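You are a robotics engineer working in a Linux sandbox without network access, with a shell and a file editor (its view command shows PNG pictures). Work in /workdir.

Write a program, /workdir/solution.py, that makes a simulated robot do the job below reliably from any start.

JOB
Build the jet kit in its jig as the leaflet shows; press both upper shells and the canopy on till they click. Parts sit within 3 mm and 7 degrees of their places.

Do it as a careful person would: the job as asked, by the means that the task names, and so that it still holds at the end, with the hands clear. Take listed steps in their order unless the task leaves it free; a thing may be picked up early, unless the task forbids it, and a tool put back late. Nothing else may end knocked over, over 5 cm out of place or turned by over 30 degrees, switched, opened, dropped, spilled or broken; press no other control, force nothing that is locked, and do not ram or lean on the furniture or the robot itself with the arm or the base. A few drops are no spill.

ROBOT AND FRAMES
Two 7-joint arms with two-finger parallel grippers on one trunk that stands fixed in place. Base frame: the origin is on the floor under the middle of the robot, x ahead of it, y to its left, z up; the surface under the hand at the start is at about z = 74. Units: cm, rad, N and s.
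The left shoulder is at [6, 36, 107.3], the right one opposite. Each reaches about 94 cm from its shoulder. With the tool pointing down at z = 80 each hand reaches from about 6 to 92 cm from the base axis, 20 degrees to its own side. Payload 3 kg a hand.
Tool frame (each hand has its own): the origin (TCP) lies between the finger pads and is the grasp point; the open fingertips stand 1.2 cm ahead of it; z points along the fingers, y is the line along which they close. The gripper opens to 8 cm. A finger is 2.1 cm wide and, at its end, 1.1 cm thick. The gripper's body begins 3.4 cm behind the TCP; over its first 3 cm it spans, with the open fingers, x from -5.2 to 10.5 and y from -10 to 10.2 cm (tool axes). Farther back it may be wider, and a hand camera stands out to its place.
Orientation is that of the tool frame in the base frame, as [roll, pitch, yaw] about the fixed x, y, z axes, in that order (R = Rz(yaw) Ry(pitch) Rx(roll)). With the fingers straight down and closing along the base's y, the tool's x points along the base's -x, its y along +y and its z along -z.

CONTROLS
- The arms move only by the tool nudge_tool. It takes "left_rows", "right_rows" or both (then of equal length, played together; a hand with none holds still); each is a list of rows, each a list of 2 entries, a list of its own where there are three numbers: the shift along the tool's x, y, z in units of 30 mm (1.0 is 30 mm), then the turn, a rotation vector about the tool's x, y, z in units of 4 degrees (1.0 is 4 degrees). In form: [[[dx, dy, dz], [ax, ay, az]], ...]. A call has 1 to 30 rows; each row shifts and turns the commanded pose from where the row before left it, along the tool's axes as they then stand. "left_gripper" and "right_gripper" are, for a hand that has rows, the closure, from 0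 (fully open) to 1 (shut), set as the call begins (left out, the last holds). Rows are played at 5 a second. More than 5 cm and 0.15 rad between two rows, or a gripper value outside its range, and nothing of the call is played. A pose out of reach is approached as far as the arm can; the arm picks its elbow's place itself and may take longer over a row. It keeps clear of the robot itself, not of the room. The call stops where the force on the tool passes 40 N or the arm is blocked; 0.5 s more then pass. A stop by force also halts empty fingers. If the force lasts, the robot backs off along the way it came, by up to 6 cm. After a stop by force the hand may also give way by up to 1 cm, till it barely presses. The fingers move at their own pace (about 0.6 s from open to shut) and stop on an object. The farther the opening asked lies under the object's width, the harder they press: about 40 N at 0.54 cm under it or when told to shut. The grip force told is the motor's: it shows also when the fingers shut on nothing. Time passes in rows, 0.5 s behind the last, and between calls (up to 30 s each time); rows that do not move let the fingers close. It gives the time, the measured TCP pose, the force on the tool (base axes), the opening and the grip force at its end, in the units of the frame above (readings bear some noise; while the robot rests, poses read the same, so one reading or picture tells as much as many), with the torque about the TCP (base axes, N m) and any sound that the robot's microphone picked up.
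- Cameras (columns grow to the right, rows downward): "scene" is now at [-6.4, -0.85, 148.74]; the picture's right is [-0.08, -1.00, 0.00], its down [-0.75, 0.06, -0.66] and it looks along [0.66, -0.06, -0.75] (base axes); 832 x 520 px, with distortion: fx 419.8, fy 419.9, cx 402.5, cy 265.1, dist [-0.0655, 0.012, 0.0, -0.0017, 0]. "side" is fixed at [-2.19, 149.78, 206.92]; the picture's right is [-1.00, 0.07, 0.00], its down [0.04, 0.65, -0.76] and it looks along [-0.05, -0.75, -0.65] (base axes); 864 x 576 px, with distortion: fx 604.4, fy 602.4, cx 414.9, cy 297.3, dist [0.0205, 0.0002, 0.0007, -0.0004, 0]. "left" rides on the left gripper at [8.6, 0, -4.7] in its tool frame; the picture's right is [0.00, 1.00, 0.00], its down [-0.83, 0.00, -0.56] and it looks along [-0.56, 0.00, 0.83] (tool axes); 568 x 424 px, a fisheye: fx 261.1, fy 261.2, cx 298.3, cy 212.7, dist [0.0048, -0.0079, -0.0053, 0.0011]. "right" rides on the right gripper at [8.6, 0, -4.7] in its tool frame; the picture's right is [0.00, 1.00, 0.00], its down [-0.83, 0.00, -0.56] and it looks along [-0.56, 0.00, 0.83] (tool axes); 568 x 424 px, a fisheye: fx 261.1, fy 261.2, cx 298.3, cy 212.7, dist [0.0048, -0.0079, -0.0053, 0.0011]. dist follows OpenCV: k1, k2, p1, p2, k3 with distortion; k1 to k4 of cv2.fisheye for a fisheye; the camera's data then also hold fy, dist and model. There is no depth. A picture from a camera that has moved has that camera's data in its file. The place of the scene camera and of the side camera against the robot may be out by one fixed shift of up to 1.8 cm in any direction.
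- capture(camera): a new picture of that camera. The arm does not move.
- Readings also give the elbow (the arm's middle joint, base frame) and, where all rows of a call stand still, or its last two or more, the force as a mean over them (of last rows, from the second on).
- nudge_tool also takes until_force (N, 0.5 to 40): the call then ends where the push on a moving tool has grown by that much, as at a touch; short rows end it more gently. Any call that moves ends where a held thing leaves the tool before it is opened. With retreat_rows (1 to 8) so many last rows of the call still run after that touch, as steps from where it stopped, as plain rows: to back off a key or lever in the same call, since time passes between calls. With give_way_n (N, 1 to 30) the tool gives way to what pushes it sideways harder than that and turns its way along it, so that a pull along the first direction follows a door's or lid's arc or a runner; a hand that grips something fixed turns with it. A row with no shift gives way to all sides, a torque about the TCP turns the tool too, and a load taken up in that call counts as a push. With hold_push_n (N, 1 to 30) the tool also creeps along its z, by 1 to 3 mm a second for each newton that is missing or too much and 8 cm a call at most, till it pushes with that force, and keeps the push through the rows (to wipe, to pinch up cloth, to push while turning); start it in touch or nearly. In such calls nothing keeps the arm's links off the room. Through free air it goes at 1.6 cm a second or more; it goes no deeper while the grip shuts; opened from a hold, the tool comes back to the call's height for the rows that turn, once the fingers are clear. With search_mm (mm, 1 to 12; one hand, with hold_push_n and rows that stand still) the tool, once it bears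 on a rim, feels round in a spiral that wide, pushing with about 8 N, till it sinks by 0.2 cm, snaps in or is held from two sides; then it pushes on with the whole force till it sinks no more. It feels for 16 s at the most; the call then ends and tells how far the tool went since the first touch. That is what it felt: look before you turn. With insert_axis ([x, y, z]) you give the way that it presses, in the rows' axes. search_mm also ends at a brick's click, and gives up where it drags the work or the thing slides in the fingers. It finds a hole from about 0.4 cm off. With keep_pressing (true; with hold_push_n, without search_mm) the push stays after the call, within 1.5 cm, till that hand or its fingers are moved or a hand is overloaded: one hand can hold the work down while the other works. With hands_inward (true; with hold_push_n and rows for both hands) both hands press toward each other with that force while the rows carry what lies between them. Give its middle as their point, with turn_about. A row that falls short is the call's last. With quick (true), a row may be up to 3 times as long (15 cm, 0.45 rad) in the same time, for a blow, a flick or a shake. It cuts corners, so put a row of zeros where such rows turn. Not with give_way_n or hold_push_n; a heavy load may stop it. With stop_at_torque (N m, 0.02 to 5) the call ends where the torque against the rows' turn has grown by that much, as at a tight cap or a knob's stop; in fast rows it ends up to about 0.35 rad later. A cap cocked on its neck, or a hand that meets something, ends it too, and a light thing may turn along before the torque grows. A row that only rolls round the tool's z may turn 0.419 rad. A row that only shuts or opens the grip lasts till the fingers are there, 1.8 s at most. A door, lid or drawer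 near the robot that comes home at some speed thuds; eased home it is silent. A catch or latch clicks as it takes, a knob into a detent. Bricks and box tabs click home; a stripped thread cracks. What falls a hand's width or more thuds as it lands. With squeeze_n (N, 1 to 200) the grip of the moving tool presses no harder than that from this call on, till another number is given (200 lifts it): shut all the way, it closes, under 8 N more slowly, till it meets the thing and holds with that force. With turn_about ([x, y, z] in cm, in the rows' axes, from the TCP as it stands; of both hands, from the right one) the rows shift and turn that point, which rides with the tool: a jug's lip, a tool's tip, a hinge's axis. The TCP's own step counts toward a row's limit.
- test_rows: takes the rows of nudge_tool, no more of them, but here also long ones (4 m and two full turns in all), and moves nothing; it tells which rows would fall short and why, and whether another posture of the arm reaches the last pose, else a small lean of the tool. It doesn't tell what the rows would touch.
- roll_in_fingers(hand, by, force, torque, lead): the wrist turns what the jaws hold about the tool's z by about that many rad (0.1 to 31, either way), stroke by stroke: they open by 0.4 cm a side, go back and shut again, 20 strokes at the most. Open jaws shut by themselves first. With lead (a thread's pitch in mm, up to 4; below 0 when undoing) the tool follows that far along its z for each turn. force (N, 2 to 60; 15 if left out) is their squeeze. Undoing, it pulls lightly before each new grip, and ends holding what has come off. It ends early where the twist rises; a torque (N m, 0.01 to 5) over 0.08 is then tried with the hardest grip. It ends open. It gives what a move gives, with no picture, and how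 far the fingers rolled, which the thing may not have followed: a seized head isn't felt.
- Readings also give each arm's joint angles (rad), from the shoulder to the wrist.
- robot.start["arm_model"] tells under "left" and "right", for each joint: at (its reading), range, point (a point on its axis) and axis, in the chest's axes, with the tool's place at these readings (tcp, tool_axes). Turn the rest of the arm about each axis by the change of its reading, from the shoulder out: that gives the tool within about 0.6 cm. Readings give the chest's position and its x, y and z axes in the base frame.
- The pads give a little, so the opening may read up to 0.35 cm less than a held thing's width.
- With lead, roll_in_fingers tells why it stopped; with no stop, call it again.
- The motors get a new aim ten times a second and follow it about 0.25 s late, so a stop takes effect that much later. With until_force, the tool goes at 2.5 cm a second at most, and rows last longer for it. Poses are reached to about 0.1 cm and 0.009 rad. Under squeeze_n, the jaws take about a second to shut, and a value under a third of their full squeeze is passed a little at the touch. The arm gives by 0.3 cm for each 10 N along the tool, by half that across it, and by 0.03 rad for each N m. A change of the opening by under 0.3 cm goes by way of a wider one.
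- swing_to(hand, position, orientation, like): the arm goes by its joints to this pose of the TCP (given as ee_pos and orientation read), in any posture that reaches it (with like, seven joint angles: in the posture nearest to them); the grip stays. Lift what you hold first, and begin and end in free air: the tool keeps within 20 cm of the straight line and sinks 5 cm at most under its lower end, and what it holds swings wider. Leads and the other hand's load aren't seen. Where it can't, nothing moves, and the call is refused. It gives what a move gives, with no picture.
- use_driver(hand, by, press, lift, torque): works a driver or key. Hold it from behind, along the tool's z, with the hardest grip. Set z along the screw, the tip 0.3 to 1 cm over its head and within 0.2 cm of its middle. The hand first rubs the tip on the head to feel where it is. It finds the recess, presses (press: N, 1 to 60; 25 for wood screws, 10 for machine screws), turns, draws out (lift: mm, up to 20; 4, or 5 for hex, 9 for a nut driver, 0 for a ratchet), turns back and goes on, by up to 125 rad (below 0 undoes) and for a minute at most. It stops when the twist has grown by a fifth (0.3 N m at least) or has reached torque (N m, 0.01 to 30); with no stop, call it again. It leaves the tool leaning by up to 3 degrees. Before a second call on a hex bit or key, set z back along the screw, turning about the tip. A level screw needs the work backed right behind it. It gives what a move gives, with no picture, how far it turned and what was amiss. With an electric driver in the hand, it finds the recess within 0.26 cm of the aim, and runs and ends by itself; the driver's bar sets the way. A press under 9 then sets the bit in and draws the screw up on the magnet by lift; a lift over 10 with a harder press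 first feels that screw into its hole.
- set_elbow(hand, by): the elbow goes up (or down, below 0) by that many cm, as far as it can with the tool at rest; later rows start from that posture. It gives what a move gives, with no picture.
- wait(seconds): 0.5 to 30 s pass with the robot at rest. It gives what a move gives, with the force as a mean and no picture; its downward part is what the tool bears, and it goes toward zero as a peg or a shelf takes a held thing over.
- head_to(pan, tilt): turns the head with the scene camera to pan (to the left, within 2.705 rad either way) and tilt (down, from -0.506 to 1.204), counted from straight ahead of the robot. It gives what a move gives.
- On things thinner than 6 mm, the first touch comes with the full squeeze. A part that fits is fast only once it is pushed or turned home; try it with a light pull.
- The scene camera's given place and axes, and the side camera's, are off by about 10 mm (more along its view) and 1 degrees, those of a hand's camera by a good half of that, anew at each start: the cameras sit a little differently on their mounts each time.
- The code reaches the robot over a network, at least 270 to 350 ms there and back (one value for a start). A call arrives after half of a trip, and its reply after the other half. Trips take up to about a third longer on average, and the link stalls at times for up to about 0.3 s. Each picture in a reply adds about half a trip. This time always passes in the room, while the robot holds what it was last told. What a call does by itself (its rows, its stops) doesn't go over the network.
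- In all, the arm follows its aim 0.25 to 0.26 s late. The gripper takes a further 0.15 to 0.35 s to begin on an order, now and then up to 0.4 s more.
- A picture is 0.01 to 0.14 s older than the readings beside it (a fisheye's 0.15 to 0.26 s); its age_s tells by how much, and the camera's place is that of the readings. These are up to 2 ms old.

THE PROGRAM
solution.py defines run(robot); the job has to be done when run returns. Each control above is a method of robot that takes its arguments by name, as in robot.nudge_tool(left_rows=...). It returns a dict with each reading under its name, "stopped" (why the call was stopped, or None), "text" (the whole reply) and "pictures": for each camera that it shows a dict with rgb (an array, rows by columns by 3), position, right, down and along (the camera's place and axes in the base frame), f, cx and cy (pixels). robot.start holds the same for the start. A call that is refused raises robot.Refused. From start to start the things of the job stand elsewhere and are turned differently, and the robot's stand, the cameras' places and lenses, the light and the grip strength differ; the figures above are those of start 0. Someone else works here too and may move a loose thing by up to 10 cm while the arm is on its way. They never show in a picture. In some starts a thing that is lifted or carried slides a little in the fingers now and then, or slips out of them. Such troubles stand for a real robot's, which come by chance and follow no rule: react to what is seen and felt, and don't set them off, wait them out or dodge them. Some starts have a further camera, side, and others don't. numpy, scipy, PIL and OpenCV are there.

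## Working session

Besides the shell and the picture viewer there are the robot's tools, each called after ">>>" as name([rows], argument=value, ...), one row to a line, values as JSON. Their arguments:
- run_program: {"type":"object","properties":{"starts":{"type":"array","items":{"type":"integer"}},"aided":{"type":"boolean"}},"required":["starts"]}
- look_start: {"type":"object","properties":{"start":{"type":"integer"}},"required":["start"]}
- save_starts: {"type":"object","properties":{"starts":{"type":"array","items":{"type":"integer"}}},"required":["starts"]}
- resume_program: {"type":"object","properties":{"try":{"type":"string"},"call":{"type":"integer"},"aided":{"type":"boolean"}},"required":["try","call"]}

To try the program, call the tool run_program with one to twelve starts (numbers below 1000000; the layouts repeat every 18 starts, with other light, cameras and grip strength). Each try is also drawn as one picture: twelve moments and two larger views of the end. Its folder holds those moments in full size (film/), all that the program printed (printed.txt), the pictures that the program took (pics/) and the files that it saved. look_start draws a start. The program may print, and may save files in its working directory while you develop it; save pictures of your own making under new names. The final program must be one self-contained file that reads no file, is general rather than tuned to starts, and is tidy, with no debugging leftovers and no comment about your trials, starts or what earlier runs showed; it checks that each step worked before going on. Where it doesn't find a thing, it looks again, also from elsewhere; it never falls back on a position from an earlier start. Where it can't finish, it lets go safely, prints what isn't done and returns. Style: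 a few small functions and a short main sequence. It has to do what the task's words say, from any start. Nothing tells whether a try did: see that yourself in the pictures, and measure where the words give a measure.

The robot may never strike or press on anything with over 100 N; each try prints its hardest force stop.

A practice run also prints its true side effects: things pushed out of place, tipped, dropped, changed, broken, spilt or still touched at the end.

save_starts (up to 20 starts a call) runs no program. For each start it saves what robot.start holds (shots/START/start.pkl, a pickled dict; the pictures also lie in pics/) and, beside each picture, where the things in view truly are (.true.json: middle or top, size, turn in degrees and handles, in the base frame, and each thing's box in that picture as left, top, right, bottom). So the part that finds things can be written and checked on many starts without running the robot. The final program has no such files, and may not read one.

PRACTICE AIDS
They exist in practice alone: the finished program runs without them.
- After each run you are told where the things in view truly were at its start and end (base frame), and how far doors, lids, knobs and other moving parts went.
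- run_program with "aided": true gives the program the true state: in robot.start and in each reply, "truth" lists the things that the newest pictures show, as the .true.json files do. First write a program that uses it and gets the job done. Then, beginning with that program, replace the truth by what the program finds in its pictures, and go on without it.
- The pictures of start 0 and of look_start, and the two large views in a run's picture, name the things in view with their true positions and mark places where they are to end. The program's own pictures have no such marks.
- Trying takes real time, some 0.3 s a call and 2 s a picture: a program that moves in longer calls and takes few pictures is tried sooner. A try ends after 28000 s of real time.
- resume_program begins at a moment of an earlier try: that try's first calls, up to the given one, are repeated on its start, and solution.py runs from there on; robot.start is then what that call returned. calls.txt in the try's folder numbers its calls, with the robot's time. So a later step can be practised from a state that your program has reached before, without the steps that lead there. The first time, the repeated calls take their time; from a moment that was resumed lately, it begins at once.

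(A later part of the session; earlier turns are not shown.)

View /workdir/v/a.png

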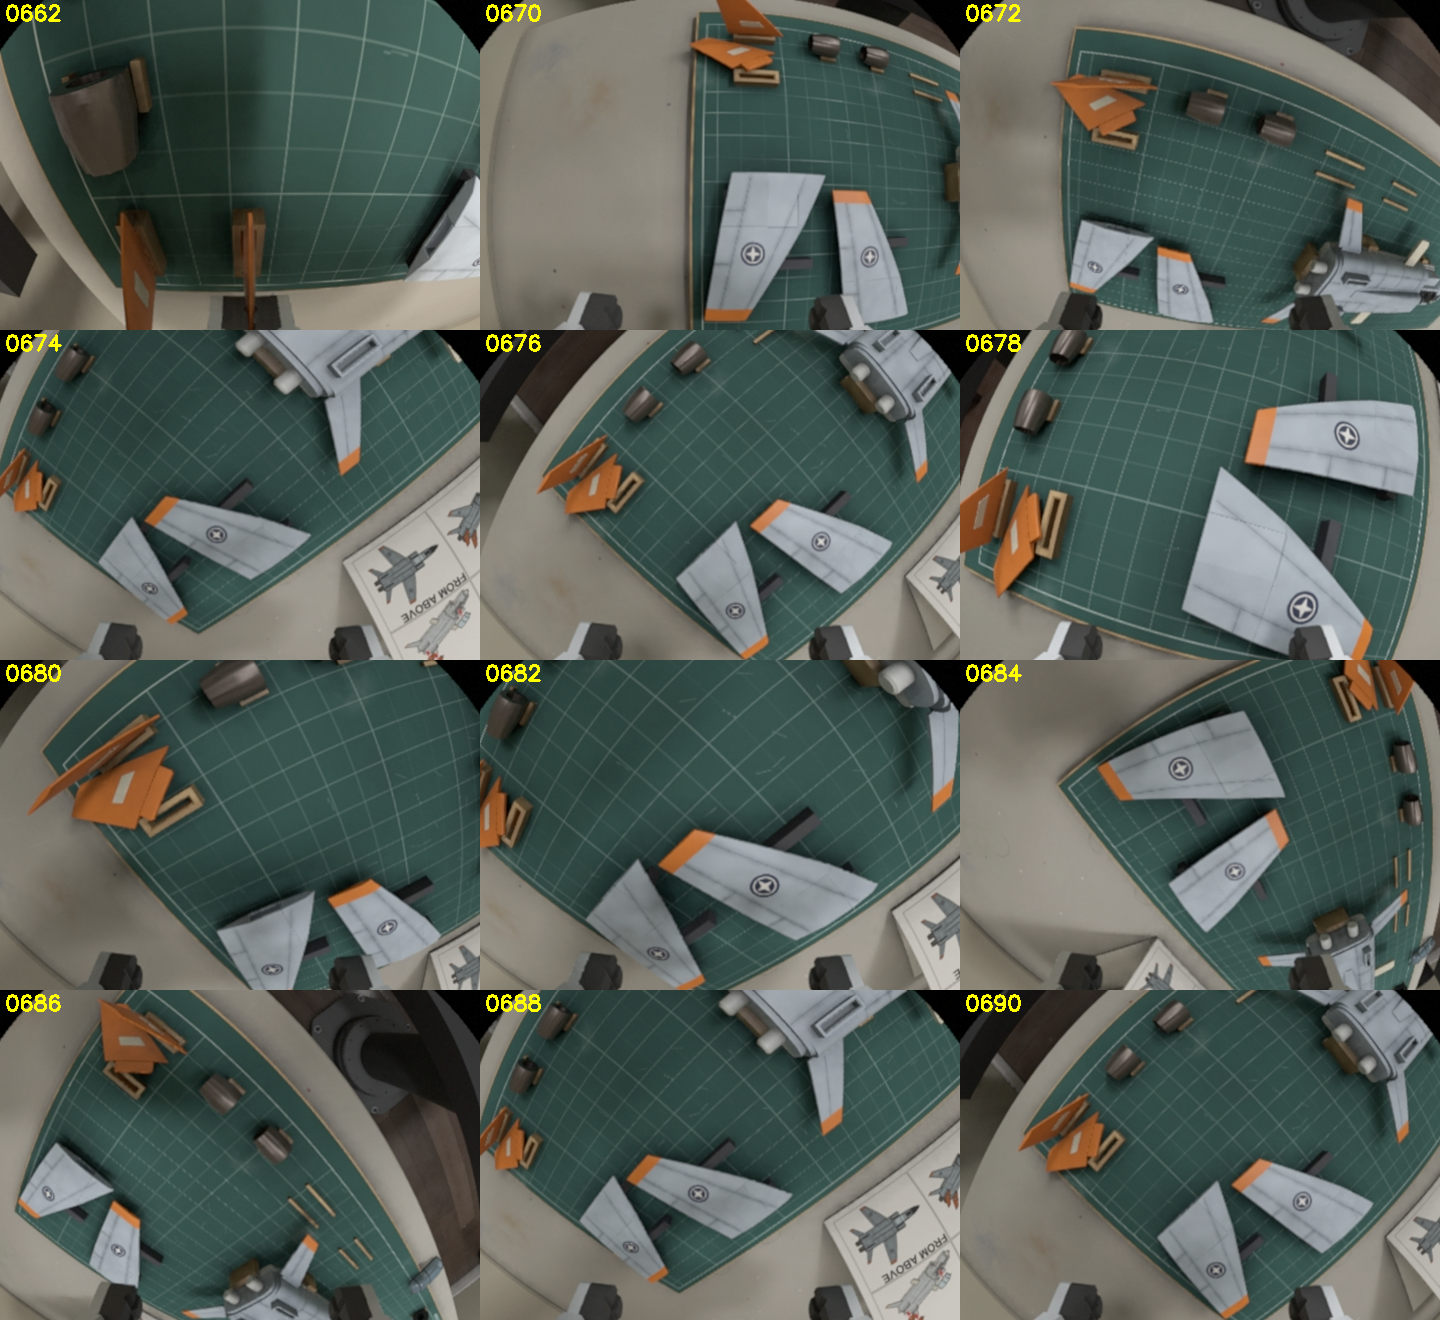

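```bash
cd /workdir; cat src/g_kit.py src/h_bench.py
```

```text
# ---------------------------------------------------------------- the kit

@dataclass(frozen=True)
class Step:
    """A part's place in the frame of the part that takes it, how far it goes in, and which way."""
    kind: str
    at: tuple
    depth: float
    host: str = "hull"
    way: tuple = (0, 0, -1)
    clicks: bool = False


LEAFLET = [
    Step("tub", (-4.01, 0, 2.62), .35), Step("ballast", (-8.59, 0, 2.62), .36),
    Step("seat", (-1.28, 0, .37), 1.4, "tub"), Step("seat", (1.52, 0, .37), 1.4, "tub"),
    Step("intake", (-1.91, 3.09, 2.62), .27), Step("intake", (-1.91, -3.09, 2.62), .27),
    Step("engine", (11, 1.7, 3.62), .68), Step("engine", (11, -1.7, 3.62), .68),
    Step("tailplane", (16.65, 0, 2.62), .3), Step("spar", (5.39, 0, 2.62), .45),
    Step("front shell", (-4.88, 0, 2.6), 2.4, clicks=True), Step("rear shell", (.42, 0, 2.6), 2.6, clicks=True),
    Step("fin", (15.27, 2.62, 2.75), .86, "rear shell"), Step("fin", (15.27, -2.62, 2.75), .86, "rear shell"),
    Step("canopy", (.87, 0, 2.36), 1.1, "front shell", clicks=True),
    Step("nozzle", (19, 1.7, 3.87), 1.5, way=(-1, 0, 0)), Step("nozzle", (19, -1.7, 3.87), 1.5, way=(-1, 0, 0)),
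    Step("nose cone", (-10.41, 0, 3.4), 1.6, way=(1, 0, 0)),
    Step("starboard wing", (-.24, 4.3, .96), 3.9, "spar", (0, -1, 0)),
    Step("port wing", (-.24, -4.3, .96), 3.9, "spar", (0, 1, 0))]
INSIDE, OUTSIDE = LEAFLET[:10], LEAFLET[10:]

# Where the rests on the mat hold a part, if it lies in one.
CRADLES = {"engine": [(11.17, -11, 1), (20.97, -11, 1)], "nozzle": [(27.84, -12.47, 1.1), (33.64, -12.47, 1.1)],
           "fin": [(41.35, -8.15, 0), (41.35, -12.95, 0)], "nose cone": [(-15.5, -13.03, 1.72)],
           "starboard wing": [(39.75, .5, 1.74)], "port wing": [(29.78, 13, 1.74)]}


@dataclass(frozen=True)
class Pinch:
    """Two opposite faces of a part: their middle, their turn from facing y, and their length and height.

    The fingers go at least least_bite past the faces' top, and keep some spare room from the rest of the part.
    Only what lies within the span of the middle comes between them.
    """
    middle: tuple
    facing: tuple
    size: tuple
    cost: float = 0
    least_bite: float = .45
    spare: float = .25
    span: float = 12

    def axes(self, lean):
        return turn(*self.facing) @ turn(y=lean) @ FINGERS_DOWN


SIDES, ENDS, FLATS = (0, 0, 0), (0, 0, 90), (90, 0, 0)
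PINCHES = {
    "tub": [Pinch((0, 0, .8), SIDES, (5, 1.5)), Pinch((0, 0, .9), ENDS, (2.5, 1.3), 1.5)],
    "ballast": [Pinch((0, 0, .75), SIDES, (1.5, 1.5)), Pinch((0, 0, .75), ENDS, (1.7, 1.5))],
    "seat": [Pinch((.38, 0, 1.9), SIDES, (.6, 1.25), least_bite=.7), Pinch((0, 0, .65), SIDES, (1.3, 1.3), .5),
             Pinch((.34, 0, 2.15), ENDS, (.9, 1.4), 1, .7), Pinch((0, 0, .65), ENDS, (1.3, 1.3), .5)],
    "intake": [Pinch((0, 0, 1.2), SIDES, (3.4, 2.1)), Pinch((0, 0, 2), ENDS, (1.45, .65), 1.5, .8),
               Pinch((0, 0, 1.14), FLATS, (3.4, 1.45), .5)],
    "engine": [Pinch((0, 0, 0), ENDS, (1.1, 1.1), least_bite=.7), Pinch((.6, 0, 0), SIDES, (3, .6), 1.5, .6)],
    "tailplane": [Pinch((0, 0, 1.4), ENDS, (2.3, .85)), Pinch((0, 0, 1.4), SIDES, (2.3, .85), .2),
                  *(Pinch((0, y, .7), ENDS, (1.6, .3), 4, .6) for y in (-3, 3))],
    "spar": [Pinch((0, 0, 1.5), ENDS, (2.8, 1.7)), Pinch((0, 0, 1.8), SIDES, (2.8, 1.1), .2)],
    "front shell": [Pinch((-1, 0, 1.25), SIDES, (4.5, 1.9), least_bite=.8)],
    "rear shell": [Pinch((5.8, 0, 3.4), SIDES, (2.1, 1), least_bite=1, spare=.06),
                   *(Pinch((8.7, y, .75), SIDES, (4, 1.5), 1, 1.1, .15, .8) for y in (-3.79, 3.79))],
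    "fin": [Pinch((1, 0, 3.4), SIDES, (2.2, 2.2), least_bite=1), Pinch((0, 0, -.4), ENDS, (.7, .9), 1, .26, .1)],
    "canopy": [Pinch((.3, 0, .7), SIDES, (3, 1.1), least_bite=.7), Pinch((0, 0, .35), ENDS, (2.4, .7), 1)],
    "nozzle": [Pinch((1.2, 0, 0), SIDES, (.1, .1), least_bite=.42), Pinch((1.3, 0, 0), ENDS, (1.1, 1.1), least_bite=1)],
    "nose cone": [Pinch((-1, 0, 0), (roll, 0, 0), (1.8, .6), least_bite=.85) for roll in (0, -15, 15)],
    **{kind: [Pinch((1.7, side * 4.2, 0), (roll, 0, 90 - side * sweep), (3, .6), cost, bite)
              for sweep, roll, cost, bite in ((19, 0, 0, .75), (12, 0, .3, .75), (19, 0, 3, .55), (19, -3, 3, .65), (19, 3, 3, .65))]
       for kind, side in (("starboard wing", 1), ("port wing", -1))}}
PRESS_POINTS = {"front shell": (-3.8, 0, 2.49), "rear shell": (6.8, 0, 3.85), "canopy": (.3, 0, 1.82)}
THIN = ("fin", "starboard wing", "port wing")
SQUEEZE = 35
FINGERTIP, PAD_HALF_WIDTH, PAD_BACK = 1.25, 1.05, -.6
LEAST_PLAY = .7
SPAR_SOCKET, SPAR_SOCKET_WIDTH = (5.39, 0, DECK + .1 + FINGERTIP), 3.23
HULL_NOSE, HULL_NOSE_WIDTH = (-9.6, 0, 3.9), 3.55


def hand_boxes(closed, opened):
    return np.concatenate([finger_boxes(closed, opened), PALM + [[-.3], [.3]]])


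def distance_to(boxes, points, most):
    """How near any of the points comes to any of the boxes, up to a limit."""
    points = points[((points > boxes[:, 0].min(0) - most) & (points < boxes[:, 1].max(0) + most)).all(1)]
    outside = np.maximum(np.maximum(boxes[:, :1] - points, points - boxes[:, 1:]), 0)
    return np.sqrt(dot(outside, outside).min(initial=most ** 2))


@dataclass(frozen=True, eq=False)
class Grip:
    """A pose of the tool in a part's frame."""
    tool: np.ndarray
    width: float
    cost: float


def pad_places(pinch, axes):
    """Places of the TCP (along the tool's axes) at which the pads cover enough of a pinch's faces, with their costs."""
    face = lattice(np.linspace(-.5, .5, 11), [0], np.linspace(-.5, .5, 9)).reshape(-1, 3) * (pinch.size[0], 0, pinch.size[1])
    face, middle = (face @ turn(*pinch.facing).T + pinch.middle) @ axes, np.array(pinch.middle) @ axes
    reach = min(np.ptp(face[:, 0]) / 2 // .5 * .5, 1.5)
    for bite, aside in itertools.product(pinch.least_bite + np.array([0, .25, .55, .95]), np.arange(-reach, reach + .1, .5)):
        tcp = np.array([middle[0] + aside, middle[1], face[:, 2].min() + bite - FINGERTIP])
        covered = face[under_pads(face - tcp)]
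        share = len(covered) / len(face) * np.prod(pinch.size) / min(2, np.prod(pinch.size))
        if share > .3:
            yield tcp, pinch.cost + .6 / min(share, 1.2) + .5 * norm(covered.mean(0) - middle)


def under_pads(points, margin=0.0):
    return (np.abs(points[:, 0]) < PAD_HALF_WIDTH + margin) & (points[:, 2] > PAD_BACK) & (points[:, 2] < FINGERTIP + margin)


@cache
def grips(kind, pinch, lean):
    """The ways to take a pinch with a leaning tool in which only the pads touch the part; a list for each camera side."""
    points, axes = np.vstack([SHAPES[kind].skin, SHAPES[kind].edges]), pinch.axes(lean)
    points = points[norm(points - pinch.middle, axis=1) < 12]
    across = (points - pinch.middle) @ turn(*pinch.facing)
    widest = np.ptp(across[(np.abs(across[:, ::2]) < np.array(pinch.size) / 2 + .1).all(1), 1]) + .2
    found = {0: [], 180: []}
    for tcp, cost in sorted(pad_places(pinch, axes), key=lambda entry: entry[1]):
        local = points @ axes - tcp
        touched = local[under_pads(local, .1) & (np.abs(local[:, 1]) < pinch.span), 1]
        if len(touched) < 4:
            continue
        width, off = np.ptp(touched), (0, (touched.min() + touched.max()) / 2, 0)
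        boxes = hand_boxes(width + LEAST_PLAY, width + LEAST_PLAY)
        for flip in found if width < min(widest, FULL_OPENING - LEAST_PLAY) else ():
            if distance_to(boxes, (local - off) @ turn(z=flip), .3) > pinch.spare:
                found[flip].append(Grip(pose(axes @ (tcp + off), axes @ turn(z=flip)), width, cost))
    return [family for family in found.values() if family]


# ---------------------------------------------------------------- the bench, and moving about over it

def rim(corners, z):
    ring = corners[[[0, 0], [1, 0], [1, 1], [0, 1], [0, 0]], (0, 1)]
    points = np.vstack([np.linspace(a, b, int(norm(b - a) / .4)) for a, b in zip(ring, ring[1:])])
    return np.c_[points, np.full(len(points), z)]


MAT_RIM = rim(MAT_CORNERS, 0)
SURROUNDINGS = np.vstack([rim(TABLE_CORNERS, -MAT_THICKNESS),
                          [(x, 20 + .66 * z, z - MAT_THICKNESS) for x in range(-18, 30) for z in range(26)]])
WALL = 71.5
TALLEST_LOOSE = 3.5
MAT_PULL = 10.0


@dataclass(eq=False)
class Thing:
    """A part, where it is (None if that isn't known), and the step that it fulfils once it is fitted."""
    kind: str
    where: np.ndarray = None
    step: Step = None

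    @property
    def shape(self):
        return SHAPES[self.kind]

    @property
    def centre(self):
        return moved(self.where, self.shape.centre)

    @property
    def cloud(self):
        return moved(self.where, self.shape.cloud)


class Bench:
    """The arms, the frames of the mat and the table, and all things on them."""

    def __init__(self, robot):
        self.robot, self.sounds = robot, []
        self.arms = [Arm(robot, side, self.sounds) for side in ("left", "right")]
        self.mat = self.table = pose((62, 0, 75), turn(z=-90))
        self.fixtures, self.hull = Thing("fixtures"), Thing("hull")
        self.parts = [Thing(step.kind) for step in LEAFLET]
        self.pulled, self.doubt, self.shoved = False, None, []

    def known(self, *without):
        return [thing for thing in [self.fixtures, self.hull, *self.parts] if thing.where is not None and thing not in without]

    def loose(self, *without):
        return [thing for thing in self.known(self.fixtures, self.hull, *without) if not thing.step]

    def host(self, step):
        return next(thing for thing in [self.hull, *self.parts] if thing.kind == step.host)

    def place(self, step):
        host = self.host(step)
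        frame = host.where if host is self.hull or host.step else self.place(next(s for s in LEAFLET if s.kind == host.kind))
        return frame @ pose(step.at)

    def is_done(self, step):
        return any(thing.step is step for thing in self.parts)

    def unlatched(self):
        """How many of the fitted parts that should click are not latched, going by the snaps and pops heard."""
        latches = sum(thing.step.clicks for thing in self.parts if thing.step)
        return max(0, latches - self.sounds.count("snap") + self.sounds.count("pop"))

    def rides_on_mat(self, thing):
        points = moved(inv(self.mat), thing.cloud)
        return points[:, 2].min() > -.2 and within(MAT_CORNERS, points.mean(0))

    def on_jet(self, where, shape):
        x, y, z = moved(inv(self.hull.where) @ where, shape.centre)
        return bool(z > DECK and -16 < x < 24 and abs(y) < 14)

    def shift_mat(self, mat):
        for thing in [thing for thing in self.known() if self.rides_on_mat(thing)]:
            thing.where = mat @ inv(self.mat) @ thing.where
        self.mat = mat

    def carry_jet(self, hull):
        for thing in [thing for thing in self.parts if thing.step] + [self.hull]:
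            thing.where = hull @ inv(self.hull.where) @ thing.where

    def ground(self, points):
        """The height of what lies under points: the mat, the table or the floor."""
        table = np.where(within(TABLE_CORNERS, moved(inv(self.table), points)), self.table[2, 3] - MAT_THICKNESS, 0)
        return np.where(within(MAT_CORNERS, moved(inv(self.mat), points)), self.mat[2, 3], table)

    def obstacles(self, *without):
        return np.vstack([moved(self.mat, MAT_RIM), moved(self.table, SURROUNDINGS), *(t.cloud for t in self.known(*without))])

    def in_the_way(self, point, *without):
        """The triangles of the things that may hide what is near a point."""
        triangles = np.concatenate([NOTHING, *(moved(thing.where, thing.shape.triangles) for thing in self.known(*without))])
        sizes = norm(np.ptp(triangles, axis=1), axis=1)
        return triangles[(norm(triangles.mean(1) - point, axis=1) < 9 + sizes / 2) & (sizes > .5)]

    def room(self, tool, boxes, cloud, most):
        """The clearance of boxes that ride on the tool, up to a limit."""
        corners, wrist = moved(tool, box_corners(boxes)), moved(inv(self.table) @ tool, (0, 0, -21))
        free = min((corners[..., 2] - self.ground(corners)).min() + .08,
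                   WALL - max(moved(inv(self.table), corners)[..., 0].max(), wrist[0] + 12))
        return min(free, distance_to(boxes, moved(inv(tool), cloud), most)) if free > 0 else 0

    def route(self, arm, target, boxes, cloud):
        """Poses that lead up, round in the arm's natural way, and down to a target, no higher than is safe."""
        (goal,), _ = arm.postures([target])
        arc = arm.chain(np.linspace(arm.joints, goal, 60))[0]
        shares = np.linspace(0, 1, 60)[:, None]
        errors = (1 - shares) * difference(arc[0], arm.aim) + shares * difference(arc[-1], target)
        arc = np.array([frame @ twist(error) for frame, error in zip(arc, errors)])
        arc[:, 2, 3] = np.linspace(arm.aim[2, 3], target[2, 3], 60)
        for height in np.arange(arc[:, 2, 3].min(), self.mat[2, 3] + 45, 1.5):
            arc[:, 2, 3] = np.maximum(arc[:, 2, 3], height)
            lowest = (arc[:, 2, :3] @ box_corners(boxes).reshape(-1, 3).T + arc[:, 2, 3:]).min()
            if lowest > self.mat[2, 3] + TALLEST_LOOSE and all(self.room(tool, boxes, cloud, 2) > 1.5 for tool in arc[::2]):
                break
        return list(arc)

    def travel(self, arm, target, **options):
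        """Take a hand, and the thing that it holds, through free air to a pose."""
        for other in self.arms:
            if other is not arm:
                self.park(other)
        boxes = hand_boxes(0, max(arm.gap, options.get("opening", 0)))
        if arm.load:
            held = moved(arm.held, arm.load.shape.corners)
            boxes = np.concatenate([boxes, [(held.min(0), held.max(0))]])
        arc = self.route(arm, target, boxes, self.obstacles(arm.load))
        if arm.follow(paced([arm.aim, arc[0]]) + paced(arc) + paced([arc[-1], target], 2), **options):
            return
        if not arm.stopped:
            arm.glide(self.aloft(arm.aim))
        if arm.stopped or not (arm.swing(self.aloft(target)) and arm.glide(target)):
            arm.mishaps.append(target)
            raise Trouble(f"the {arm.side} hand did not get through")

    def aloft(self, tool):
        return shifted(tool, UP * max(0, self.mat[2, 3] + 22 - tool[2, 3]))

    def park(self, arm):
        if norm((arm.aim - arm.parking)[:3, 3]) < 1:
            return
        arc = self.route(arm, arm.parking, hand_boxes(0, arm.gap), self.obstacles())
        arm.follow(paced([arm.aim, arc[0]]) + paced(arc[:30]))
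        if not arm.swing(arm.parking) and not (arm.glide(shifted(arm.aim, 10 * UP)) and arm.swing(arm.parking)):
            raise Trouble(f"the {arm.side} arm cannot get out of the way")

    def easiest(self, tools, opening):
        """Of some tool poses, the one that an arm takes with the least strain and with room for its hand, and that arm."""
        cloud = self.obstacles()
        tools = [tool for tool in tools if self.room(tool, hand_boxes(opening, opening), cloud, .3) > .04]
        strains = np.array([arm.postures(tools)[1] + (arm.aim is arm.parking) / 2 for arm in self.arms if tools])
        if not np.isfinite(strains).any():
            raise NoRoom("no hand gets to where it is needed")
        arm, tool = np.unravel_index(strains.argmin(), strains.shape)
        return self.arms[arm], tools[tool]

    def viewpoint(self, arm, eye, point, spin=None):
        """A free tool pose with the camera at the eye and the point in plain view, or None; spin is a wish for its yaw."""
        turns = np.array(list(itertools.product(range(0, 360, 15), (0, 18, 34))))
        tools = np.array([pose(axes=turn(z=yaw) @ turn(y=pitch) @ FINGERS_DOWN) for yaw, pitch in turns])
        tools[:, :3, 3] = eye - tools[:, :3, :3] @ arm.mount[:3, 3]
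        rays = unit((inv(tools @ arm.mount) @ np.r_[point, 1])[:, :3])
        off = np.hypot(np.degrees(np.arcsin(rays[:, 0])) / 45, (np.degrees(np.arctan2(rays[:, 1], rays[:, 2])) + 17) / 20)
        joints, strain = arm.postures(tools)
        detour = np.abs(joints - arm.joints).sum(1) if spin is None else np.abs((turns[:, 0] - spin + 180) % 360 - 180) / 30
        costs, cloud = np.where(off < 1, strain + off ** 2 + detour, np.inf), self.obstacles()
        return next((tools[i] for i in costs.argsort() if costs[i] < np.inf
                     and self.room(tools[i], hand_boxes(0, FULL_OPENING), cloud, 3) > 2), None)

    def view(self, arm, eye, point, spin=None):
        """A list with the picture of a point from an eye, empty if the camera cannot get there."""
        tool = self.viewpoint(arm, eye, point, spin)
        if tool is None:
            return []
        try:
            self.travel(arm, tool, opening=FULL_OPENING)
        except Trouble:
            return []
        return [arm.picture()]

    def reach_to(self, points):
        """How far points are from the nearer shoulder, seen from above."""
        return np.min([norm((points - arm.shoulder)[..., :2], axis=-1) for arm in self.arms], axis=0)

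    def handiest(self, point):
        """The arm that is best placed to work at a point."""
        def awkwardness(arm):
            reach = norm((point - arm.shoulder)[:2])
            return max(reach - 65, 0) + 3 * max(38 - reach, 0) + 8 * (arm.aim[2, 3] > arm.parking[2, 3] - 1) + reach / 100
        return min(self.arms, key=awkwardness)

    def views_of(self, point, height, count=3, arm=None):
        """Pictures of a point from several sides."""
        arm, pictures = arm or self.handiest(point), []
        inward = unit((arm.shoulder - point) * (1, 1, 0))
        for yaw, aside, above in ((115, .6, 1), (0, .6, 1), (-115, .6, 1), (0, 0, 1.1), (70, .8, 1), (-70, .8, 1), (180, .6, 1),
                                  (0, 1, 1.1), (0, .5, 1.5), (60, .7, 1.5), (-60, .7, 1.5)):
            if len(pictures) < count:
                pictures += self.view(arm, point + height * (turn(z=yaw) @ inward * aside + above * UP), point)
        return pictures


def paced(path, stride=4):
    """Poses along a path, a row apart, that end with a pause; none if the path leads nowhere."""
    steps = np.array([difference(a, b) for a, b in zip(path, path[1:])])
    rows = np.r_[0, np.cumsum(np.maximum(norm(steps[:, :3], axis=1) / stride, norm(steps[:, 3:], axis=1) / .13) + 1e-9)]
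    places = np.interp(np.linspace(0, rows[-1], int(rows[-1]) + 2)[1:], rows, np.arange(len(path)) * (1 - 1e-9))
    return [path[int(at)] @ twist(steps[int(at)] * (at % 1)) for at in places] + [path[-1]] if rows[-1] > 1e-4 else []
```

```bash
cd /workdir; cat src/j_plan.py
```

```text
# ---------------------------------------------------------------- choosing grips and places

SHOVE = 5
STANDOFF = 18


@dataclass
class Plan:
    """An arm and a grip that take a part from a start to a goal, and the shift from there to where its last stroke begins."""
    arm: Arm
    grip: Grip
    start: np.ndarray
    goal: np.ndarray
    stroke: np.ndarray
    cost: float = 0

    def stations(self):
        taken, left = self.start @ self.grip.tool, self.goal @ self.grip.tool
        return [taken, left, shifted(left, self.stroke), shifted(taken, 5 * UP), shifted(left, self.stroke + 3 * UP)]


def families(kind, start, goal, plumb):
    """The grips, in lists of like ones, with which the tool points down at a goal and at a start, there nearly plumb if need be."""
    for same, pinch, lean in itertools.product(symmetries(kind), PINCHES[kind], range(0, 360, 6)):
        downward = -np.array([(start @ same)[2, :3], goal[2, :3]]) @ pinch.axes(lean)[:, 2]
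        if downward.min() > .45 and (downward[0] > .98 or not plumb):
            for family in grips(kind, pinch, lean):
                yield start @ same, family, 4 * (1 - downward).sum()


def reachable_plans(bench, thing, start, goal, stroke):
    """The ways to take a thing from one pose to another in one grip that the arms can reach, the easiest first."""
    middle = moved(start, PINCHES[thing.kind][0].middle)
    choices, plans = list(families(thing.kind, start, goal, thing.kind in THIN and middle[2] < bench.ground(middle) + 1)), []
    for arm in bench.arms if choices else ():
        stations = [Plan(arm, family[0], begin, goal, stroke).stations() for begin, family, _ in choices]
        strains = arm.postures(np.reshape(stations, (-1, 4, 4)))[1].reshape(len(choices), -1).max(1)
        plans += [Plan(arm, grip, begin, goal, stroke, strain + leaning + grip.cost)
                  for strain, (begin, family, leaning) in zip(strains, choices) if strain < np.inf for grip in family]
    return sorted(plans, key=lambda plan: plan.cost)


def clouds_round(bench, thing, *poses):
    """The obstacles round a thing in each pose; the nozzles stand so close that a finger on one may graze the other."""
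    cloud = bench.obstacles(thing, *(other for other in bench.parts if other.step and other.kind == thing.kind == "nozzle"))
    offsets = [cloud - moved(where, PINCHES[thing.kind][0].middle) for where in poses]
    return [cloud[(norm(offset, axis=1) < 20) & (offset[:, 2] > -2.5 - norm(offset, axis=1) / 3)] for offset in offsets]


def is_workable(bench, plan, clouds, most=np.inf):
    """Add a cost for the lack of room round the hand at both ends of a plan; True if it fits and stays under a cost."""
    (taken, left, begun, *_), width = plan.stations(), plan.grip.width
    for tool, cloud, play, least in ((left, clouds[1], 0, .08), (taken, clouds[0], LEAST_PLAY, .12), (begun, clouds[1], 0, .1),
                                     (left, clouds[1], LEAST_PLAY, 0)):
        room = bench.room(tool, hand_boxes(width, width + play), cloud, .6)
        plan.cost += .2 / (room + .05) - .2 / .65
        if room < least or plan.cost >= most:
            return False
    return np.isfinite(plan.arm.postures(plan.stations())[1]).all()


def best_plan(bench, thing, start, goal, stroke=UP):
    """The easiest way to take a thing from one pose to another in one grip, or None."""
    clouds, best, least = clouds_round(bench, thing, start, goal), None, np.inf
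    for plan in reachable_plans(bench, thing, start, goal, stroke):
        if plan.cost < least and is_workable(bench, plan, clouds, least):
            best, least = plan, plan.cost
    return best


def last_stroke(bench, step):
    return -bench.place(step)[:3, :3] @ step.way * (step.depth + 1)


def fitting_plan(bench, thing, start, step):
    return best_plan(bench, thing, start, bench.place(step), last_stroke(bench, step))


def varied_plans(bench, thing, start, goal, stroke=UP):
    """Workable plans whose grips differ clearly."""
    clouds, found = clouds_round(bench, thing, start, goal), {}
    for plan in reachable_plans(bench, thing, start, goal, stroke):
        key = (plan.arm, *(plan.grip.tool[:3] * (1, 1, 3, 1)).round().ravel())
        if key not in found and is_workable(bench, plan, clouds):
            found[key] = plan
    return list(found.values())


@cache
def clear_of(grip, other):
    """Whether a hand in one grip keeps clear of a hand in another grip of the same part."""
    own, others = (np.concatenate([finger_boxes(g.width, g.width + 2 * LEAST_PLAY), PALM + [[-.6], [.6]]]) for g in (grip, other))
    points = own[:, :1] + np.diff(own, axis=1) * lattice(*[np.linspace(0, 1, 5)] * 3).reshape(-1, 3)
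    return distance_to(others, moved(inv(other.tool) @ grip.tool, points.reshape(-1, 3)), .4) > .3


def meeting_place(bench, thing, giver, taker):
    """A pose of a part in the air in which the arms of two plans both hold it with ease, or None."""
    spot, cloud = (min(bench.mat[0, 3], 58), 0, bench.mat[2, 3] + 17), bench.obstacles(thing)
    frames = np.array([pose(spot, turn(y=180 - lean, z=heading) @ turn(z=spin)) for lean in (45, 70, 90)
                       for heading in range(0, 360, 30) for spin in range(0, 360, 30)]) @ inv(giver.grip.tool)
    costs = np.zeros(len(frames))
    for plan in (giver, taker):
        tools = frames @ plan.grip.tool
        inward = -tools[:, 1, 2] * np.sign(plan.arm.shoulder[1])
        costs += np.where((inward > .3) & (tools[:, 2, 2] < .15), tools[:, 2, 2] - inward, np.inf)
        for back in (0, STANDOFF):
            costs[costs < np.inf] += plan.arm.postures(tools[costs < np.inf] @ pose((0, 0, -back)))[1]
    return next((frames[i] for i in costs.argsort() if costs[i] < np.inf and all(
        bench.room(frames[i] @ plan.grip.tool, hand_boxes(0, FULL_OPENING), cloud, 3) > 2 for plan in (giver, taker))), None)


def relay_plans(bench, thing, step):
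    """Plans for one hand to take a part up and for the other to take it over in the air and fit it, or None."""
    start, goal = thing.where, bench.place(step)
    givers = varied_plans(bench, thing, start, shifted(start, 8 * UP))
    takers = varied_plans(bench, thing, shifted(goal, 12 * UP), goal, last_stroke(bench, step)) if givers else []
    pairs = [(giver, taker) for giver in givers for taker in takers
             if giver.arm is not taker.arm and giver.grip.tool[:3, 2] @ taker.grip.tool[:3, 2] < .2]
    for giver, taker in sorted(pairs, key=lambda pair: pair[0].cost + pair[1].cost)[:6000]:
        if clear_of(giver.grip, taker.grip) and clear_of(taker.grip, giver.grip):
            meeting = meeting_place(bench, thing, giver, taker)
            if meeting is not None:
                giver.goal = meeting
                return giver, taker
    return None


def room_map(bench, thing):
    """A function that tells how far points (in the mat's frame) are from other things and from the jet to be."""
    def cells(points):
        return tuple(np.moveaxis(np.clip((points[..., :2] + (80, 40)) / CELL, 0, np.subtract(free.shape, 1)).astype(int), -1, 0))
    taken = np.vstack([moved(bench.table, SURROUNDINGS), *(other.cloud for other in bench.known(thing)),
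                       *(moved(bench.place(step), SHAPES[step.kind].cloud) for step in LEAFLET if "wing" not in step.kind)])
    free = np.ones((int(160 / CELL), int(80 / CELL)), np.uint8)
    free[cells(moved(inv(bench.mat), taken))] = 0
    room = cv2.distanceTransform(free, cv2.DIST_L2, 3) * CELL
    return lambda points: room[cells(points)]


def open_places(bench, thing, start, rest):
    """Clear places on the mat, or on the table to its left, where a part can lie in a rest; the handiest first."""
    room_at, now, found = room_map(bench, thing), inv(bench.mat) @ start, []
    spots = lattice(np.arange(-53, 46), np.arange(-15, 16), [0]).reshape(-1, 3)
    spots[:, 2] = bench.ground(moved(bench.mat, spots)) - bench.mat[2, 3]
    spots = spots[spots[:, 2] > -2]
    rest = shifted(rest, -moved(rest, thing.shape.centre) * (1, 1, 0))
    corners, shadow = moved(rest, thing.shape.corners), moved(rest, thing.shape.cloud) * (1, 1, 0)
    shadow = shadow[np.unique((shadow / .6).round(), axis=0, return_index=True)[1]]
    heading = Rotation.from_matrix(now[:3, :3] @ rest[:3, :3].T).as_quat()
    bother = (norm(spots - moved(inv(bench.mat), (55, 0, 75)), axis=1) / 20 - spots[:, 2] / 2
              + norm(spots - moved(now, thing.shape.centre), axis=1) / 25)
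    for yaw in range(-180, 180, 30):
        axes = turn(z=yaw + np.degrees(2 * np.arctan2(heading[2], heading[3])))
        on_mat = within(MAT_CORNERS, spots[:, None] + corners[corners[:, 2] < .2] @ axes.T, .6).all(1)
        beside = spots[:, 0] + (corners @ axes[0]).max() < MAT_CORNERS[0, 0] - 1.5
        least = room_at(spots[:, None] + shadow @ axes.T).min(1) * (on_mat | beside)
        costs = np.where(least > 1.1, 2 / np.clip(least, .1, 4) + abs(yaw) / 150 + bother, np.inf)
        for _ in range(4):
            best = costs.argmin()
            found.append((costs[best], bench.mat @ pose(spots[best], axes) @ rest))
            costs[norm(spots - spots[best], axis=1) < 8] = np.inf
    return [where for cost, where in sorted(found, key=lambda entry: entry[0]) if cost < np.inf]


def interim_plan(bench, thing, start, step, moves=3):
    """The first of a few moves that leave a part in an open place so that it can be fitted from there, or None."""
    if not best_plan(bench, thing, start, start) or not fitting_plan(bench, thing, bench.place(step), step):
        return None
    upright, *others = rests(thing.kind)
    tries = [(upright, tilt) for tilt in ((0, 8, 16) if start[2, 2] < .7 else (0,)) if start[2, 2] > -.5]
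    if start[2, 2] < .7 and moves > 1:
        tries += [(rest, 12) for rest in others if rest[2, 2] > start[2, 2] + .5]
        tries += [(max(others, key=lambda rest: rest[2, :3] @ start[2, :3]), 0)] * (moves == 3)
    for rest, tilt in tries:
        found, enough, sequels = [], 4 if rest is upright and moves == 3 else 1, 0
        for goal in open_places(bench, thing, start, rest)[:24]:
            plan = len(found) < enough and sequels < 8 and best_plan(bench, thing, start, tipped_back(thing, start, goal, tilt))
            sequel = plan and (fitting_plan(bench, thing, goal, step) if rest is upright else
                               interim_plan(bench, thing, goal, step, moves - 1))
            sequels += bool(plan) and rest is not upright
            if sequel:
                plan.cost += sequel.cost + norm(goal[:3, 3] - start[:3, 3]) / 20
                found.append(plan)
        if found:
            return min(found, key=lambda plan: plan.cost)
    return None


def tipped_back(thing, start, goal, angle):
    """A resting pose tipped a little toward the way that the thing lies now, so that the hand has less far to turn."""
    axis = unit(np.cross(goal[:3, :3] @ start[2, :3], UP))
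    tipped = pose(goal[:3, 3], Rotation.from_rotvec(np.radians(angle) * axis).as_matrix() @ goal[:3, :3])
    return shifted(tipped, UP * (moved(goal, thing.shape.corners)[:, 2].min() - moved(tipped, thing.shape.corners)[:, 2].min()))


def way_out(bench, thing):
    """The shift that takes a part from under whatever hangs over it, if anything does."""
    others, points = KDTree(bench.obstacles(thing)), thing.cloud
    for far, heading in itertools.product((0, 2, 4, 6), range(0, 360, 30)):
        aside = far * turn(z=heading)[:, 0]
        path = np.vstack([np.linspace(aside / 5, aside, 5) + .5 * UP, aside + np.arange(1, 7, .5)[:, None] * UP])
        if all(others.query(points + shift, distance_upper_bound=.1)[0].min() > .1 for shift in path[0 if far else 6:]):
            return aside
    return np.zeros(3)


def way_to_go(bench, thing, cloud):
    """A function that tells, for a level shift of a part, how far it still has to slide round things to open ground."""
    shifts, points = lattice(np.arange(-20, 21), np.arange(-20, 21), [0])[:, :, 0], spread_out(thing.cloud, 150)
    low = cloud[(cloud[:, 2] > bench.ground(thing.centre) + .1) & (cloud[:, 2] < points[:, 2].max() + 1.5)]
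    clearance = KDTree(low[:, :2]).query((shifts[:, :, None] + points)[..., :2], distance_upper_bound=2)[0]
    headroom = KDTree(cloud[cloud[:, 2] > bench.mat[2, 3] + 4, :2]).query((shifts + thing.centre)[..., :2])[0]
    off_mat = ~within(MAT_CORNERS, moved(inv(bench.mat), shifts + thing.centre), 2)
    too_far = np.clip(bench.reach_to(shifts + thing.centre) - 77, 0, None)
    costs = np.float32(3 * np.clip(11 - headroom, 0, None) + 20 * np.clip(1.8 - clearance.min(2), 0, None) + 12 * off_mat + 6 * too_far)
    for _ in range(30):
        costs = np.minimum(costs, cv2.erode(costs, np.ones((3, 3))) + np.float32(1 + 40 * (clearance < .25).mean(2)))
    return lambda shift: costs[tuple((shift[:2] + 20).round().astype(int))]


def open_ways(bench, thing):
    """Level ways in which a part can slide; first those that meet least and lead to a grip, or at least to open ground."""
    cloud, found = bench.obstacles(thing), []
    others, to_go = KDTree(cloud), way_to_go(bench, thing, cloud)
    for way in (turn(z=heading)[:, 0] for heading in range(0, 360, 20)):
        if within(TABLE_CORNERS, moved(inv(bench.table), thing.centre + SHOVE * way), 6):
            path = np.arange(.5, SHOVE + .1, .5)[:, None, None] * way + .35 * UP
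            met = others.query(thing.cloud + path, distance_upper_bound=.2)[0] < .2
            end = shifted(thing.where, SHOVE * way)
            found.append((met.sum() / 10 + to_go(SHOVE * way) + 25 * (not best_plan(bench, thing, end, end)), way))
    return [way for _, way in sorted(found, key=lambda entry: entry[0])[:9]]


def shoves(bench, thing):
    """Ways to get a part onto open ground, or to tip one up that lies on its side, and tool poses behind it or on its top."""
    cloud, points, ways = bench.obstacles(thing), thing.cloud, open_ways(bench, thing)
    low, high = points[:, 2].min() + .2, max(points[:, 2].min() + .2, points[:, 2].max() - .8)
    on_side, offsets = abs(thing.where[2, 2]) < .5 and high > low + 1.5, points - thing.centre
    tops = points[np.unique(offsets[:, :2] // .7, axis=0, return_index=True)[1]]
    tops[:, 2] = [points[norm((points - top)[:, :2], axis=1) < 1.55, 2].max() + .1 for top in tops]
    tops = spread_out(tops[norm((tops - thing.centre)[:, :2], axis=1).argsort()[:80]], 40 * (not on_side))

    def tools(spot, heading, way):
        poses = [pose(spot + FINGERTIP * UP, turn(z=heading + yaw) @ FINGERS_DOWN) for yaw in range(0, 360, 90)]
        return [tool for tool in poses
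                if all(bench.room(shifted(tool, far * way), hand_boxes(0, 0), cloud, .3) > .1 for far in (0, SHOVE / 2, SHOVE))]

    for way in sorted(ways, key=lambda way: on_side * way @ thing.where[:3, 2]):
        behind = thing.centre + way * ((offsets[np.abs(offsets @ np.cross(UP, way)) < 1.9] @ way).min() - PAD_HALF_WIDTH - .7)
        for level in (high,) if on_side else (low, high):
            yield way, tools(np.r_[behind[:2], level], np.degrees(np.arctan2(way[1], way[0])), way), False
        for top in tops:
            yield way, tools(top, 0, way), True
```

```bash
cd /workdir; cat src/k_act.py
```

```text
# ---------------------------------------------------------------- handling parts

def widest_opening(bench, thing, tool, width, plays):
    """The widest of some openings for which the fingers have room."""
    cloud = bench.obstacles(thing)
    rooms = [bench.room(tool, hand_boxes(width, width + play), cloud, .35) for play in plays]
    play = next((play for play, room in zip(plays, rooms) if room > max(rooms[-1] - .03, .02)), plays[-1])
    return min(width + play, FULL_OPENING)


def headway(bench, thing, tool, boxes):
    """How far back from a pose, along its axis, a hand can come straight down well clear of everything."""
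    cloud = bench.obstacles(thing)
    return next((back for back in range(0, 10, 2) if all(
        bench.room(shifted(tool @ pose((0, 0, -back)), rise * UP), boxes, cloud, 1) > .6 for rise in range(9))), 10)


def grasp(bench, thing, plan):
    """Bring the open fingers round a thing and close them on it."""
    arm, width, tool = plan.arm, plan.grip.width, plan.start @ plan.grip.tool
    opening = widest_opening(bench, thing, tool, width, (2, 1.5, 1.1, LEAST_PLAY))
    depth = FINGERTIP - moved(inv(tool), thing.cloud[norm(thing.cloud - tool[:3, 3], axis=1) < 4])[:, 2].min() + .5
    further = headway(bench, thing, tool @ pose((0, 0, -depth - 1.5)), hand_boxes(opening, opening))
    bench.travel(arm, tool @ pose((0, 0, -depth - 1.5 - further)), opening=opening)
    if further and arm.feel(further * tool[:3, 2], 5, .5):
        raise Trouble(f"the hand met something on its way to the {thing.kind}")
    close_on(bench, arm, thing, tool, width, depth)


def close_on(bench, arm, thing, tool, width, depth):
    """Feel the open fingers in to a pose from some way back, and close them; round a thin part they go right to the ground."""
    opening, tips = arm.gap, moved(tool, box_corners(finger_boxes(width, width)))
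    arm.home_in(tool @ pose((0, 0, -depth)))
    if arm.feel(tool[:3, 2] * depth, 5, .3) and (tool - arm.tool)[:3, 3] @ tool[:3, 2] > .25:
        raise Trouble(f"the fingers met something on their way round the {thing.kind}")
    if not arm.stopped:
        arm.home_in(tool)
        if thing.kind in THIN and (tips[..., 2] - bench.ground(tips)).min() < .45:
            arm.feel(-.7 * UP, 2, .06)
    arm.set_fingers(0, squeeze_n=SQUEEZE)
    note("gap", thing.kind, round(arm.gap - width, 2), arm.force, difference(tool, arm.tool))
    if not max(width - (1 if thing.kind == "canopy" else .5), .12) < arm.gap < width + .3:
        arm.set_fingers(opening)
        raise Trouble(f"the fingers did not close on the {thing.kind}")


def take_load(arm, thing, plan, start):
    """Note that a hand has closed on a part in some pose, which the pads have set straight between them."""
    error = difference(start @ plan.grip.tool, arm.tool) * (1, 0, 1, 0, 1, 0)
    arm.load, arm.held, arm.plan, arm.imprint = thing, inv(plan.grip.tool @ twist(error)), plan, None


def pick(bench, thing, plan):
    """Take a part up."""
    arm = plan.arm
    grasp(bench, thing, plan)
    take_load(arm, thing, plan, plan.start)
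    seen = take_imprint(bench, arm)
    offset, aside = (plan.goal - plan.start)[:3, 3], way_out(bench, thing)
    strokes = [plan.stroke + offset] if norm(offset) < norm(plan.stroke) else [.5 * UP, aside] * bool(aside.any()) + [3 * UP]
    if any(arm.feel(stroke, 10, .5) for stroke in strokes) or not still_holds(arm):
        raise Trouble(f"the {thing.kind} did not come up")
    if not (seen or take_imprint(bench, arm, 0)):
        raise Trouble(f"the {thing.kind} does not sit in the fingers as it should")


def hand_over(bench, giver, plan):
    """Pass the part that one hand holds to the other, in the grip of that one's plan."""
    thing, taker, back = giver.load, plan.arm, pose((0, 0, -STANDOFF))
    bench.travel(giver, giver.plan.goal @ inv(giver.held))
    track_held(giver, giver.picture())
    if not taker.swing(thing.where @ plan.grip.tool @ back):
        raise Trouble("the hands cannot meet")
    try:
        taker.glide(thing.where @ plan.grip.tool @ pose((0, 0, -7)), 2, opening=plan.grip.width + 2 * LEAST_PLAY)
        thing.where, support = refine(thing.shape, thing.where, [giver.picture(), taker.picture()], (.15, .15, .15, 3, 3, 3))
        note("meet", support, difference(giver.tool @ giver.held, thing.where))
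        close_on(bench, taker, thing, thing.where @ plan.grip.tool, plan.grip.width, 5)
        take_load(taker, thing, plan, thing.where)
        giver.load, plan.start = None, plan.goal
    finally:
        empty = taker if giver.load else giver
        empty.set_fingers(empty.gap + 2 * LEAST_PLAY * bool(taker.load))
        empty.follow(between(empty.aim, empty.aim @ back, 12))
        empty.swing(empty.parking)
    if not (still_holds(taker) and take_imprint(bench, taker, 0)):
        raise Trouble(f"the {thing.kind} was not handed over well")


def still_holds(arm):
    return arm.gap > max(arm.plan.grip.width - 1.1, .4 * arm.plan.grip.width)


def release(bench, arm):
    """Open the fingers as far as there is room, and draw the hand clear."""
    thing, width = arm.load, arm.gap
    thing.where, arm.load = arm.tool @ arm.held, None
    opening = widest_opening(bench, thing, arm.tool, width + .1, (1.4, .9, .6, .35))
    if opening < width + .5:
        arm.play([STILL] * 8, opening, give_way_n=1)
        arm.aim = arm.tool
    else:
        arm.set_fingers(opening)
    raised = shifted(arm.aim, 1.2 * UP)
    arm.follow(between(arm.aim, raised, 3) + between(raised, raised @ pose((0, 0, -3)), 3))


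def put_down(bench, arm, goal):
    """Carry the held part to a pose, lower it till it touches, and let it go."""
    bench.travel(arm, shifted(goal, 1.8 * UP) @ inv(arm.held))
    arm.home_in(shifted(goal, .8 * UP) @ inv(arm.held))
    if not arm.feel(-1.6 * UP, 2, .12):
        raise Trouble(f"the {arm.load.kind} found nothing to stand on")
    release(bench, arm)


def rub(arm, centre, way, size, heading, force=4):
    """Press along a way and rub in a loop beside a point, so that a part that stands on a rim slips in."""
    axis, off = way @ arm.tool[:3, :3], moved(inv(arm.tool), centre)
    first = Rotation.from_rotvec(heading * axis).apply(unit(np.cross(axis, (.6, .8, 0) if abs(axis[2]) > .5 else (0, 0, 1))))
    turns = np.linspace(0, np.pi, 11)[1:, None]
    arm.lean(way, force, off - axis * (off @ axis) + size * (np.sin(2 * turns) * first + np.sin(turns) * np.cross(axis, first)))


def ease_in(arm, step, place, size):
    """Feel the held part into its place; a shell or the canopy is pressed till it clicks. True once it is home."""
    way, goal, heard = place[:3, :3] @ step.way, place @ inv(arm.held), len(arm.sounds)
    stride, beyond = (.12, .5) if step.way[2] else (.06, .25)
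    enough = .45 if step.kind == "nozzle" else min(.15, .45 * step.depth)

    def short():
        return (goal - arm.tool)[:3, 3] @ way

    def pushed_home():
        arm.feel(way * max(short() + beyond, stride), 3, stride)
        note("touch", step.kind, difference(place, arm.tool @ arm.held), arm.force)
        if step.clicks and short() < .33 and "snap" not in arm.sounds[heard:]:
            arm.feel(way * .9, 12, .1)
            note("press", step.kind, difference(place, arm.tool @ arm.held), arm.force)
        if not still_holds(arm):
            raise Trouble(f"the {step.kind} slipped out of the fingers")
        return "snap" in arm.sounds[heard:] and short() < .33 if step.clicks else short() < enough

    def settled_home():
        arm.lean(way, 4, np.zeros((7, 3)), give_way_n=1)
        note("settle", difference(place, arm.tool @ arm.held), arm.force)
        return pushed_home()

    arm.home_in(shifted(goal, -way * (step.depth + .3)), arm.load.shape.radius)
    for count, heading in enumerate(np.radians((0, 180, 90, 270)) + 9 * size):
        if pushed_home() or settled_home():
            return True
        if step.way[2] or short() > step.depth - .8:
            rub(arm, goal[:3, 3], way, size + .03 * (count + 1), heading)
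            enough = max(enough, min(.35, .4 * step.depth))
            note("rub", difference(place, arm.tool @ arm.held), arm.force)
    return pushed_home() or settled_home()


def insert(bench, plan, step):
    """Carry the held part to its place, put it in and let go."""
    arm = plan.arm
    bench.travel(arm, shifted(plan.goal, plan.stroke + .5 * UP) @ inv(arm.held))
    for size in (.1, .2):
        track_held(arm, arm.picture())
        if ease_in(arm, step, bench.place(step), size):
            return release(bench, arm)
        arm.glide(shifted(arm.aim, unit(plan.stroke) * norm(plan.stroke + (plan.goal - arm.tool @ arm.held)[:3, 3])), .4)
    raise Trouble(f"the {step.kind} does not go in")


def push_nozzle(bench, nozzle):
    """Push a nozzle right onto its stub with the leading edge of the shut fingers."""
    axes = bench.hull.where[:3, :3]
    ahead, behind = -axes[:, 0], nozzle.where[:3, 3] + axes[:, 0] * (nozzle.shape.corners[:, 0].max() + .8)
    edge = pose((PAD_HALF_WIDTH, 0, FINGERTIP))
    arm, tool = bench.easiest([pose(behind, axes @ turn(y=lean) @ FINGERS_DOWN) @ inv(edge) for lean in (42, 48, 54)], 0)
    bench.travel(arm, tool, opening=0)
    arm.home_in(tool)
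    arm.feel(2.2 * ahead, 3, .1)
    arm.lean(ahead, 3, np.zeros((6, 3)))
    note("pushed", difference(pose(tool[:3, 3], axes), pose(arm.tool[:3, 3], axes)), arm.force)
    arm.glide(shifted(arm.aim, -1.5 * ahead), .5)


def press(bench, thing, size):
    """Press a shell or the canopy down with shut fingers, rubbing in a loop of some size."""
    above = thing.where @ pose(PRESS_POINTS[thing.kind]) @ pose((0, 0, FINGERTIP + 1))
    arm, tool = bench.easiest([above @ pose(axes=turn(z=yaw) @ FINGERS_DOWN) for yaw in range(0, 360, 90)], 0)
    bench.travel(arm, tool, opening=0)
    arm.home_in(tool)
    arm.feel(-1.6 * UP, 10, .08)
    note("pressed", thing.kind, difference(tool, arm.tool), bench.sounds)
    if size:
        rub(arm, tool[:3, 3], -UP, size, 0, 8)
    arm.glide(shifted(arm.aim, 3 * UP), 1)


def press_latches(bench):
    """Press the fitted shells and the canopy in turn till each pop that was heard is made good by a snap."""
    things = sorted((thing for thing in bench.parts if thing.step and thing.step.clicks), key=lambda thing: thing.kind == "canopy")
    for size, thing in itertools.product((0, .12, .25), things):
        if not bench.unlatched():
            return True
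        press(bench, thing, size)
    if bench.unlatched():
        print("A shell or the canopy was not heard to click in again.")
        bench.sounds += ["snap"] * bench.unlatched()
    return True


def grasp_hull(bench, where, point, width):
    """Grip the hull from above at one of its points; gives the arm."""
    arm, tool = bench.easiest([where @ pose(point, turn(z=yaw) @ FINGERS_DOWN) for yaw in (0, 180)], width + LEAST_PLAY)
    grasp(bench, bench.hull, Plan(arm, Grip(inv(where) @ tool, width, 0), where, where, UP))
    return arm


def release_hull(arm):
    arm.set_fingers(arm.gap + 1.5)
    arm.glide(shifted(arm.aim, 3.5 * UP), 1)


def reseat_hull(bench, where):
    """Take a hull that has ridden up on the jig by its nose and set it back in."""
    print("The hull has ridden up on the jig.")
    bench.carry_jet(where)
    arm = grasp_hull(bench, where, HULL_NOSE, HULL_NOSE_WIDTH)
    seated = bench.mat @ inv(where) @ arm.tool
    for target in (shifted(seated, UP * (arm.tool - seated)[2, 3]), seated):
        arm.glide(target, .15, until_force=6)
    release_hull(arm)
    bench.carry_jet(bench.mat)


def put_back(bench, arm):
    """Lay the held part down where it came from or, if that was on the jet, in an open place."""
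    thing, start = arm.load, arm.plan.start
    places = open_places(bench, thing, arm.plan.goal, rests(thing.kind)[0]) if bench.on_jet(start, thing.shape) else [start]
    boxes, cloud = hand_boxes(arm.gap, arm.gap + .4), bench.obstacles(thing)
    tools = [place @ inv(arm.held) for place in places]
    put_down(bench, arm, next((place for place, tool, strain in zip(places, tools, arm.postures(tools)[1])
                               if strain < np.inf and bench.room(tool, boxes, cloud, .3) > .05), start))


def recover(bench):
    """After a mishap: put back what a hand still holds, note where a lost part fell, and take the hands away."""
    for arm in bench.arms:
        arm.play([STILL] * 2)
        low = arm.tool[2, 3] < bench.mat[2, 3] + 12
        if low or arm.load:
            bench.doubt = arm.tool[:3, 3] * (1, 1, 0) + bench.mat[2, 3] * UP
            arm.mishaps.append(arm.tool)
        if arm.load and still_holds(arm):
            try:
                put_back(bench, arm)
            except Trouble as trouble:
                print(f"Letting go here: {trouble}.")
                arm.feel(-12 * UP, 3, .3)
        if arm.load:
            thing, arm.load = arm.load, None
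            thing.where = arm.tool @ arm.held
            if norm((thing.where - arm.plan.start)[:2, 3]) < 1.5:
                thing.where = arm.plan.start
            elif not bench.on_jet(thing.where, thing.shape):
                thing.where = shifted(thing.where, UP * (bench.ground(thing.centre) - thing.cloud[:, 2].min()))
        if low:
            arm.set_fingers(min(arm.gap + .8, FULL_OPENING))
            arm.glide(arm.aim @ pose((0, 0, -4)), 1)
        bench.park(arm)
```

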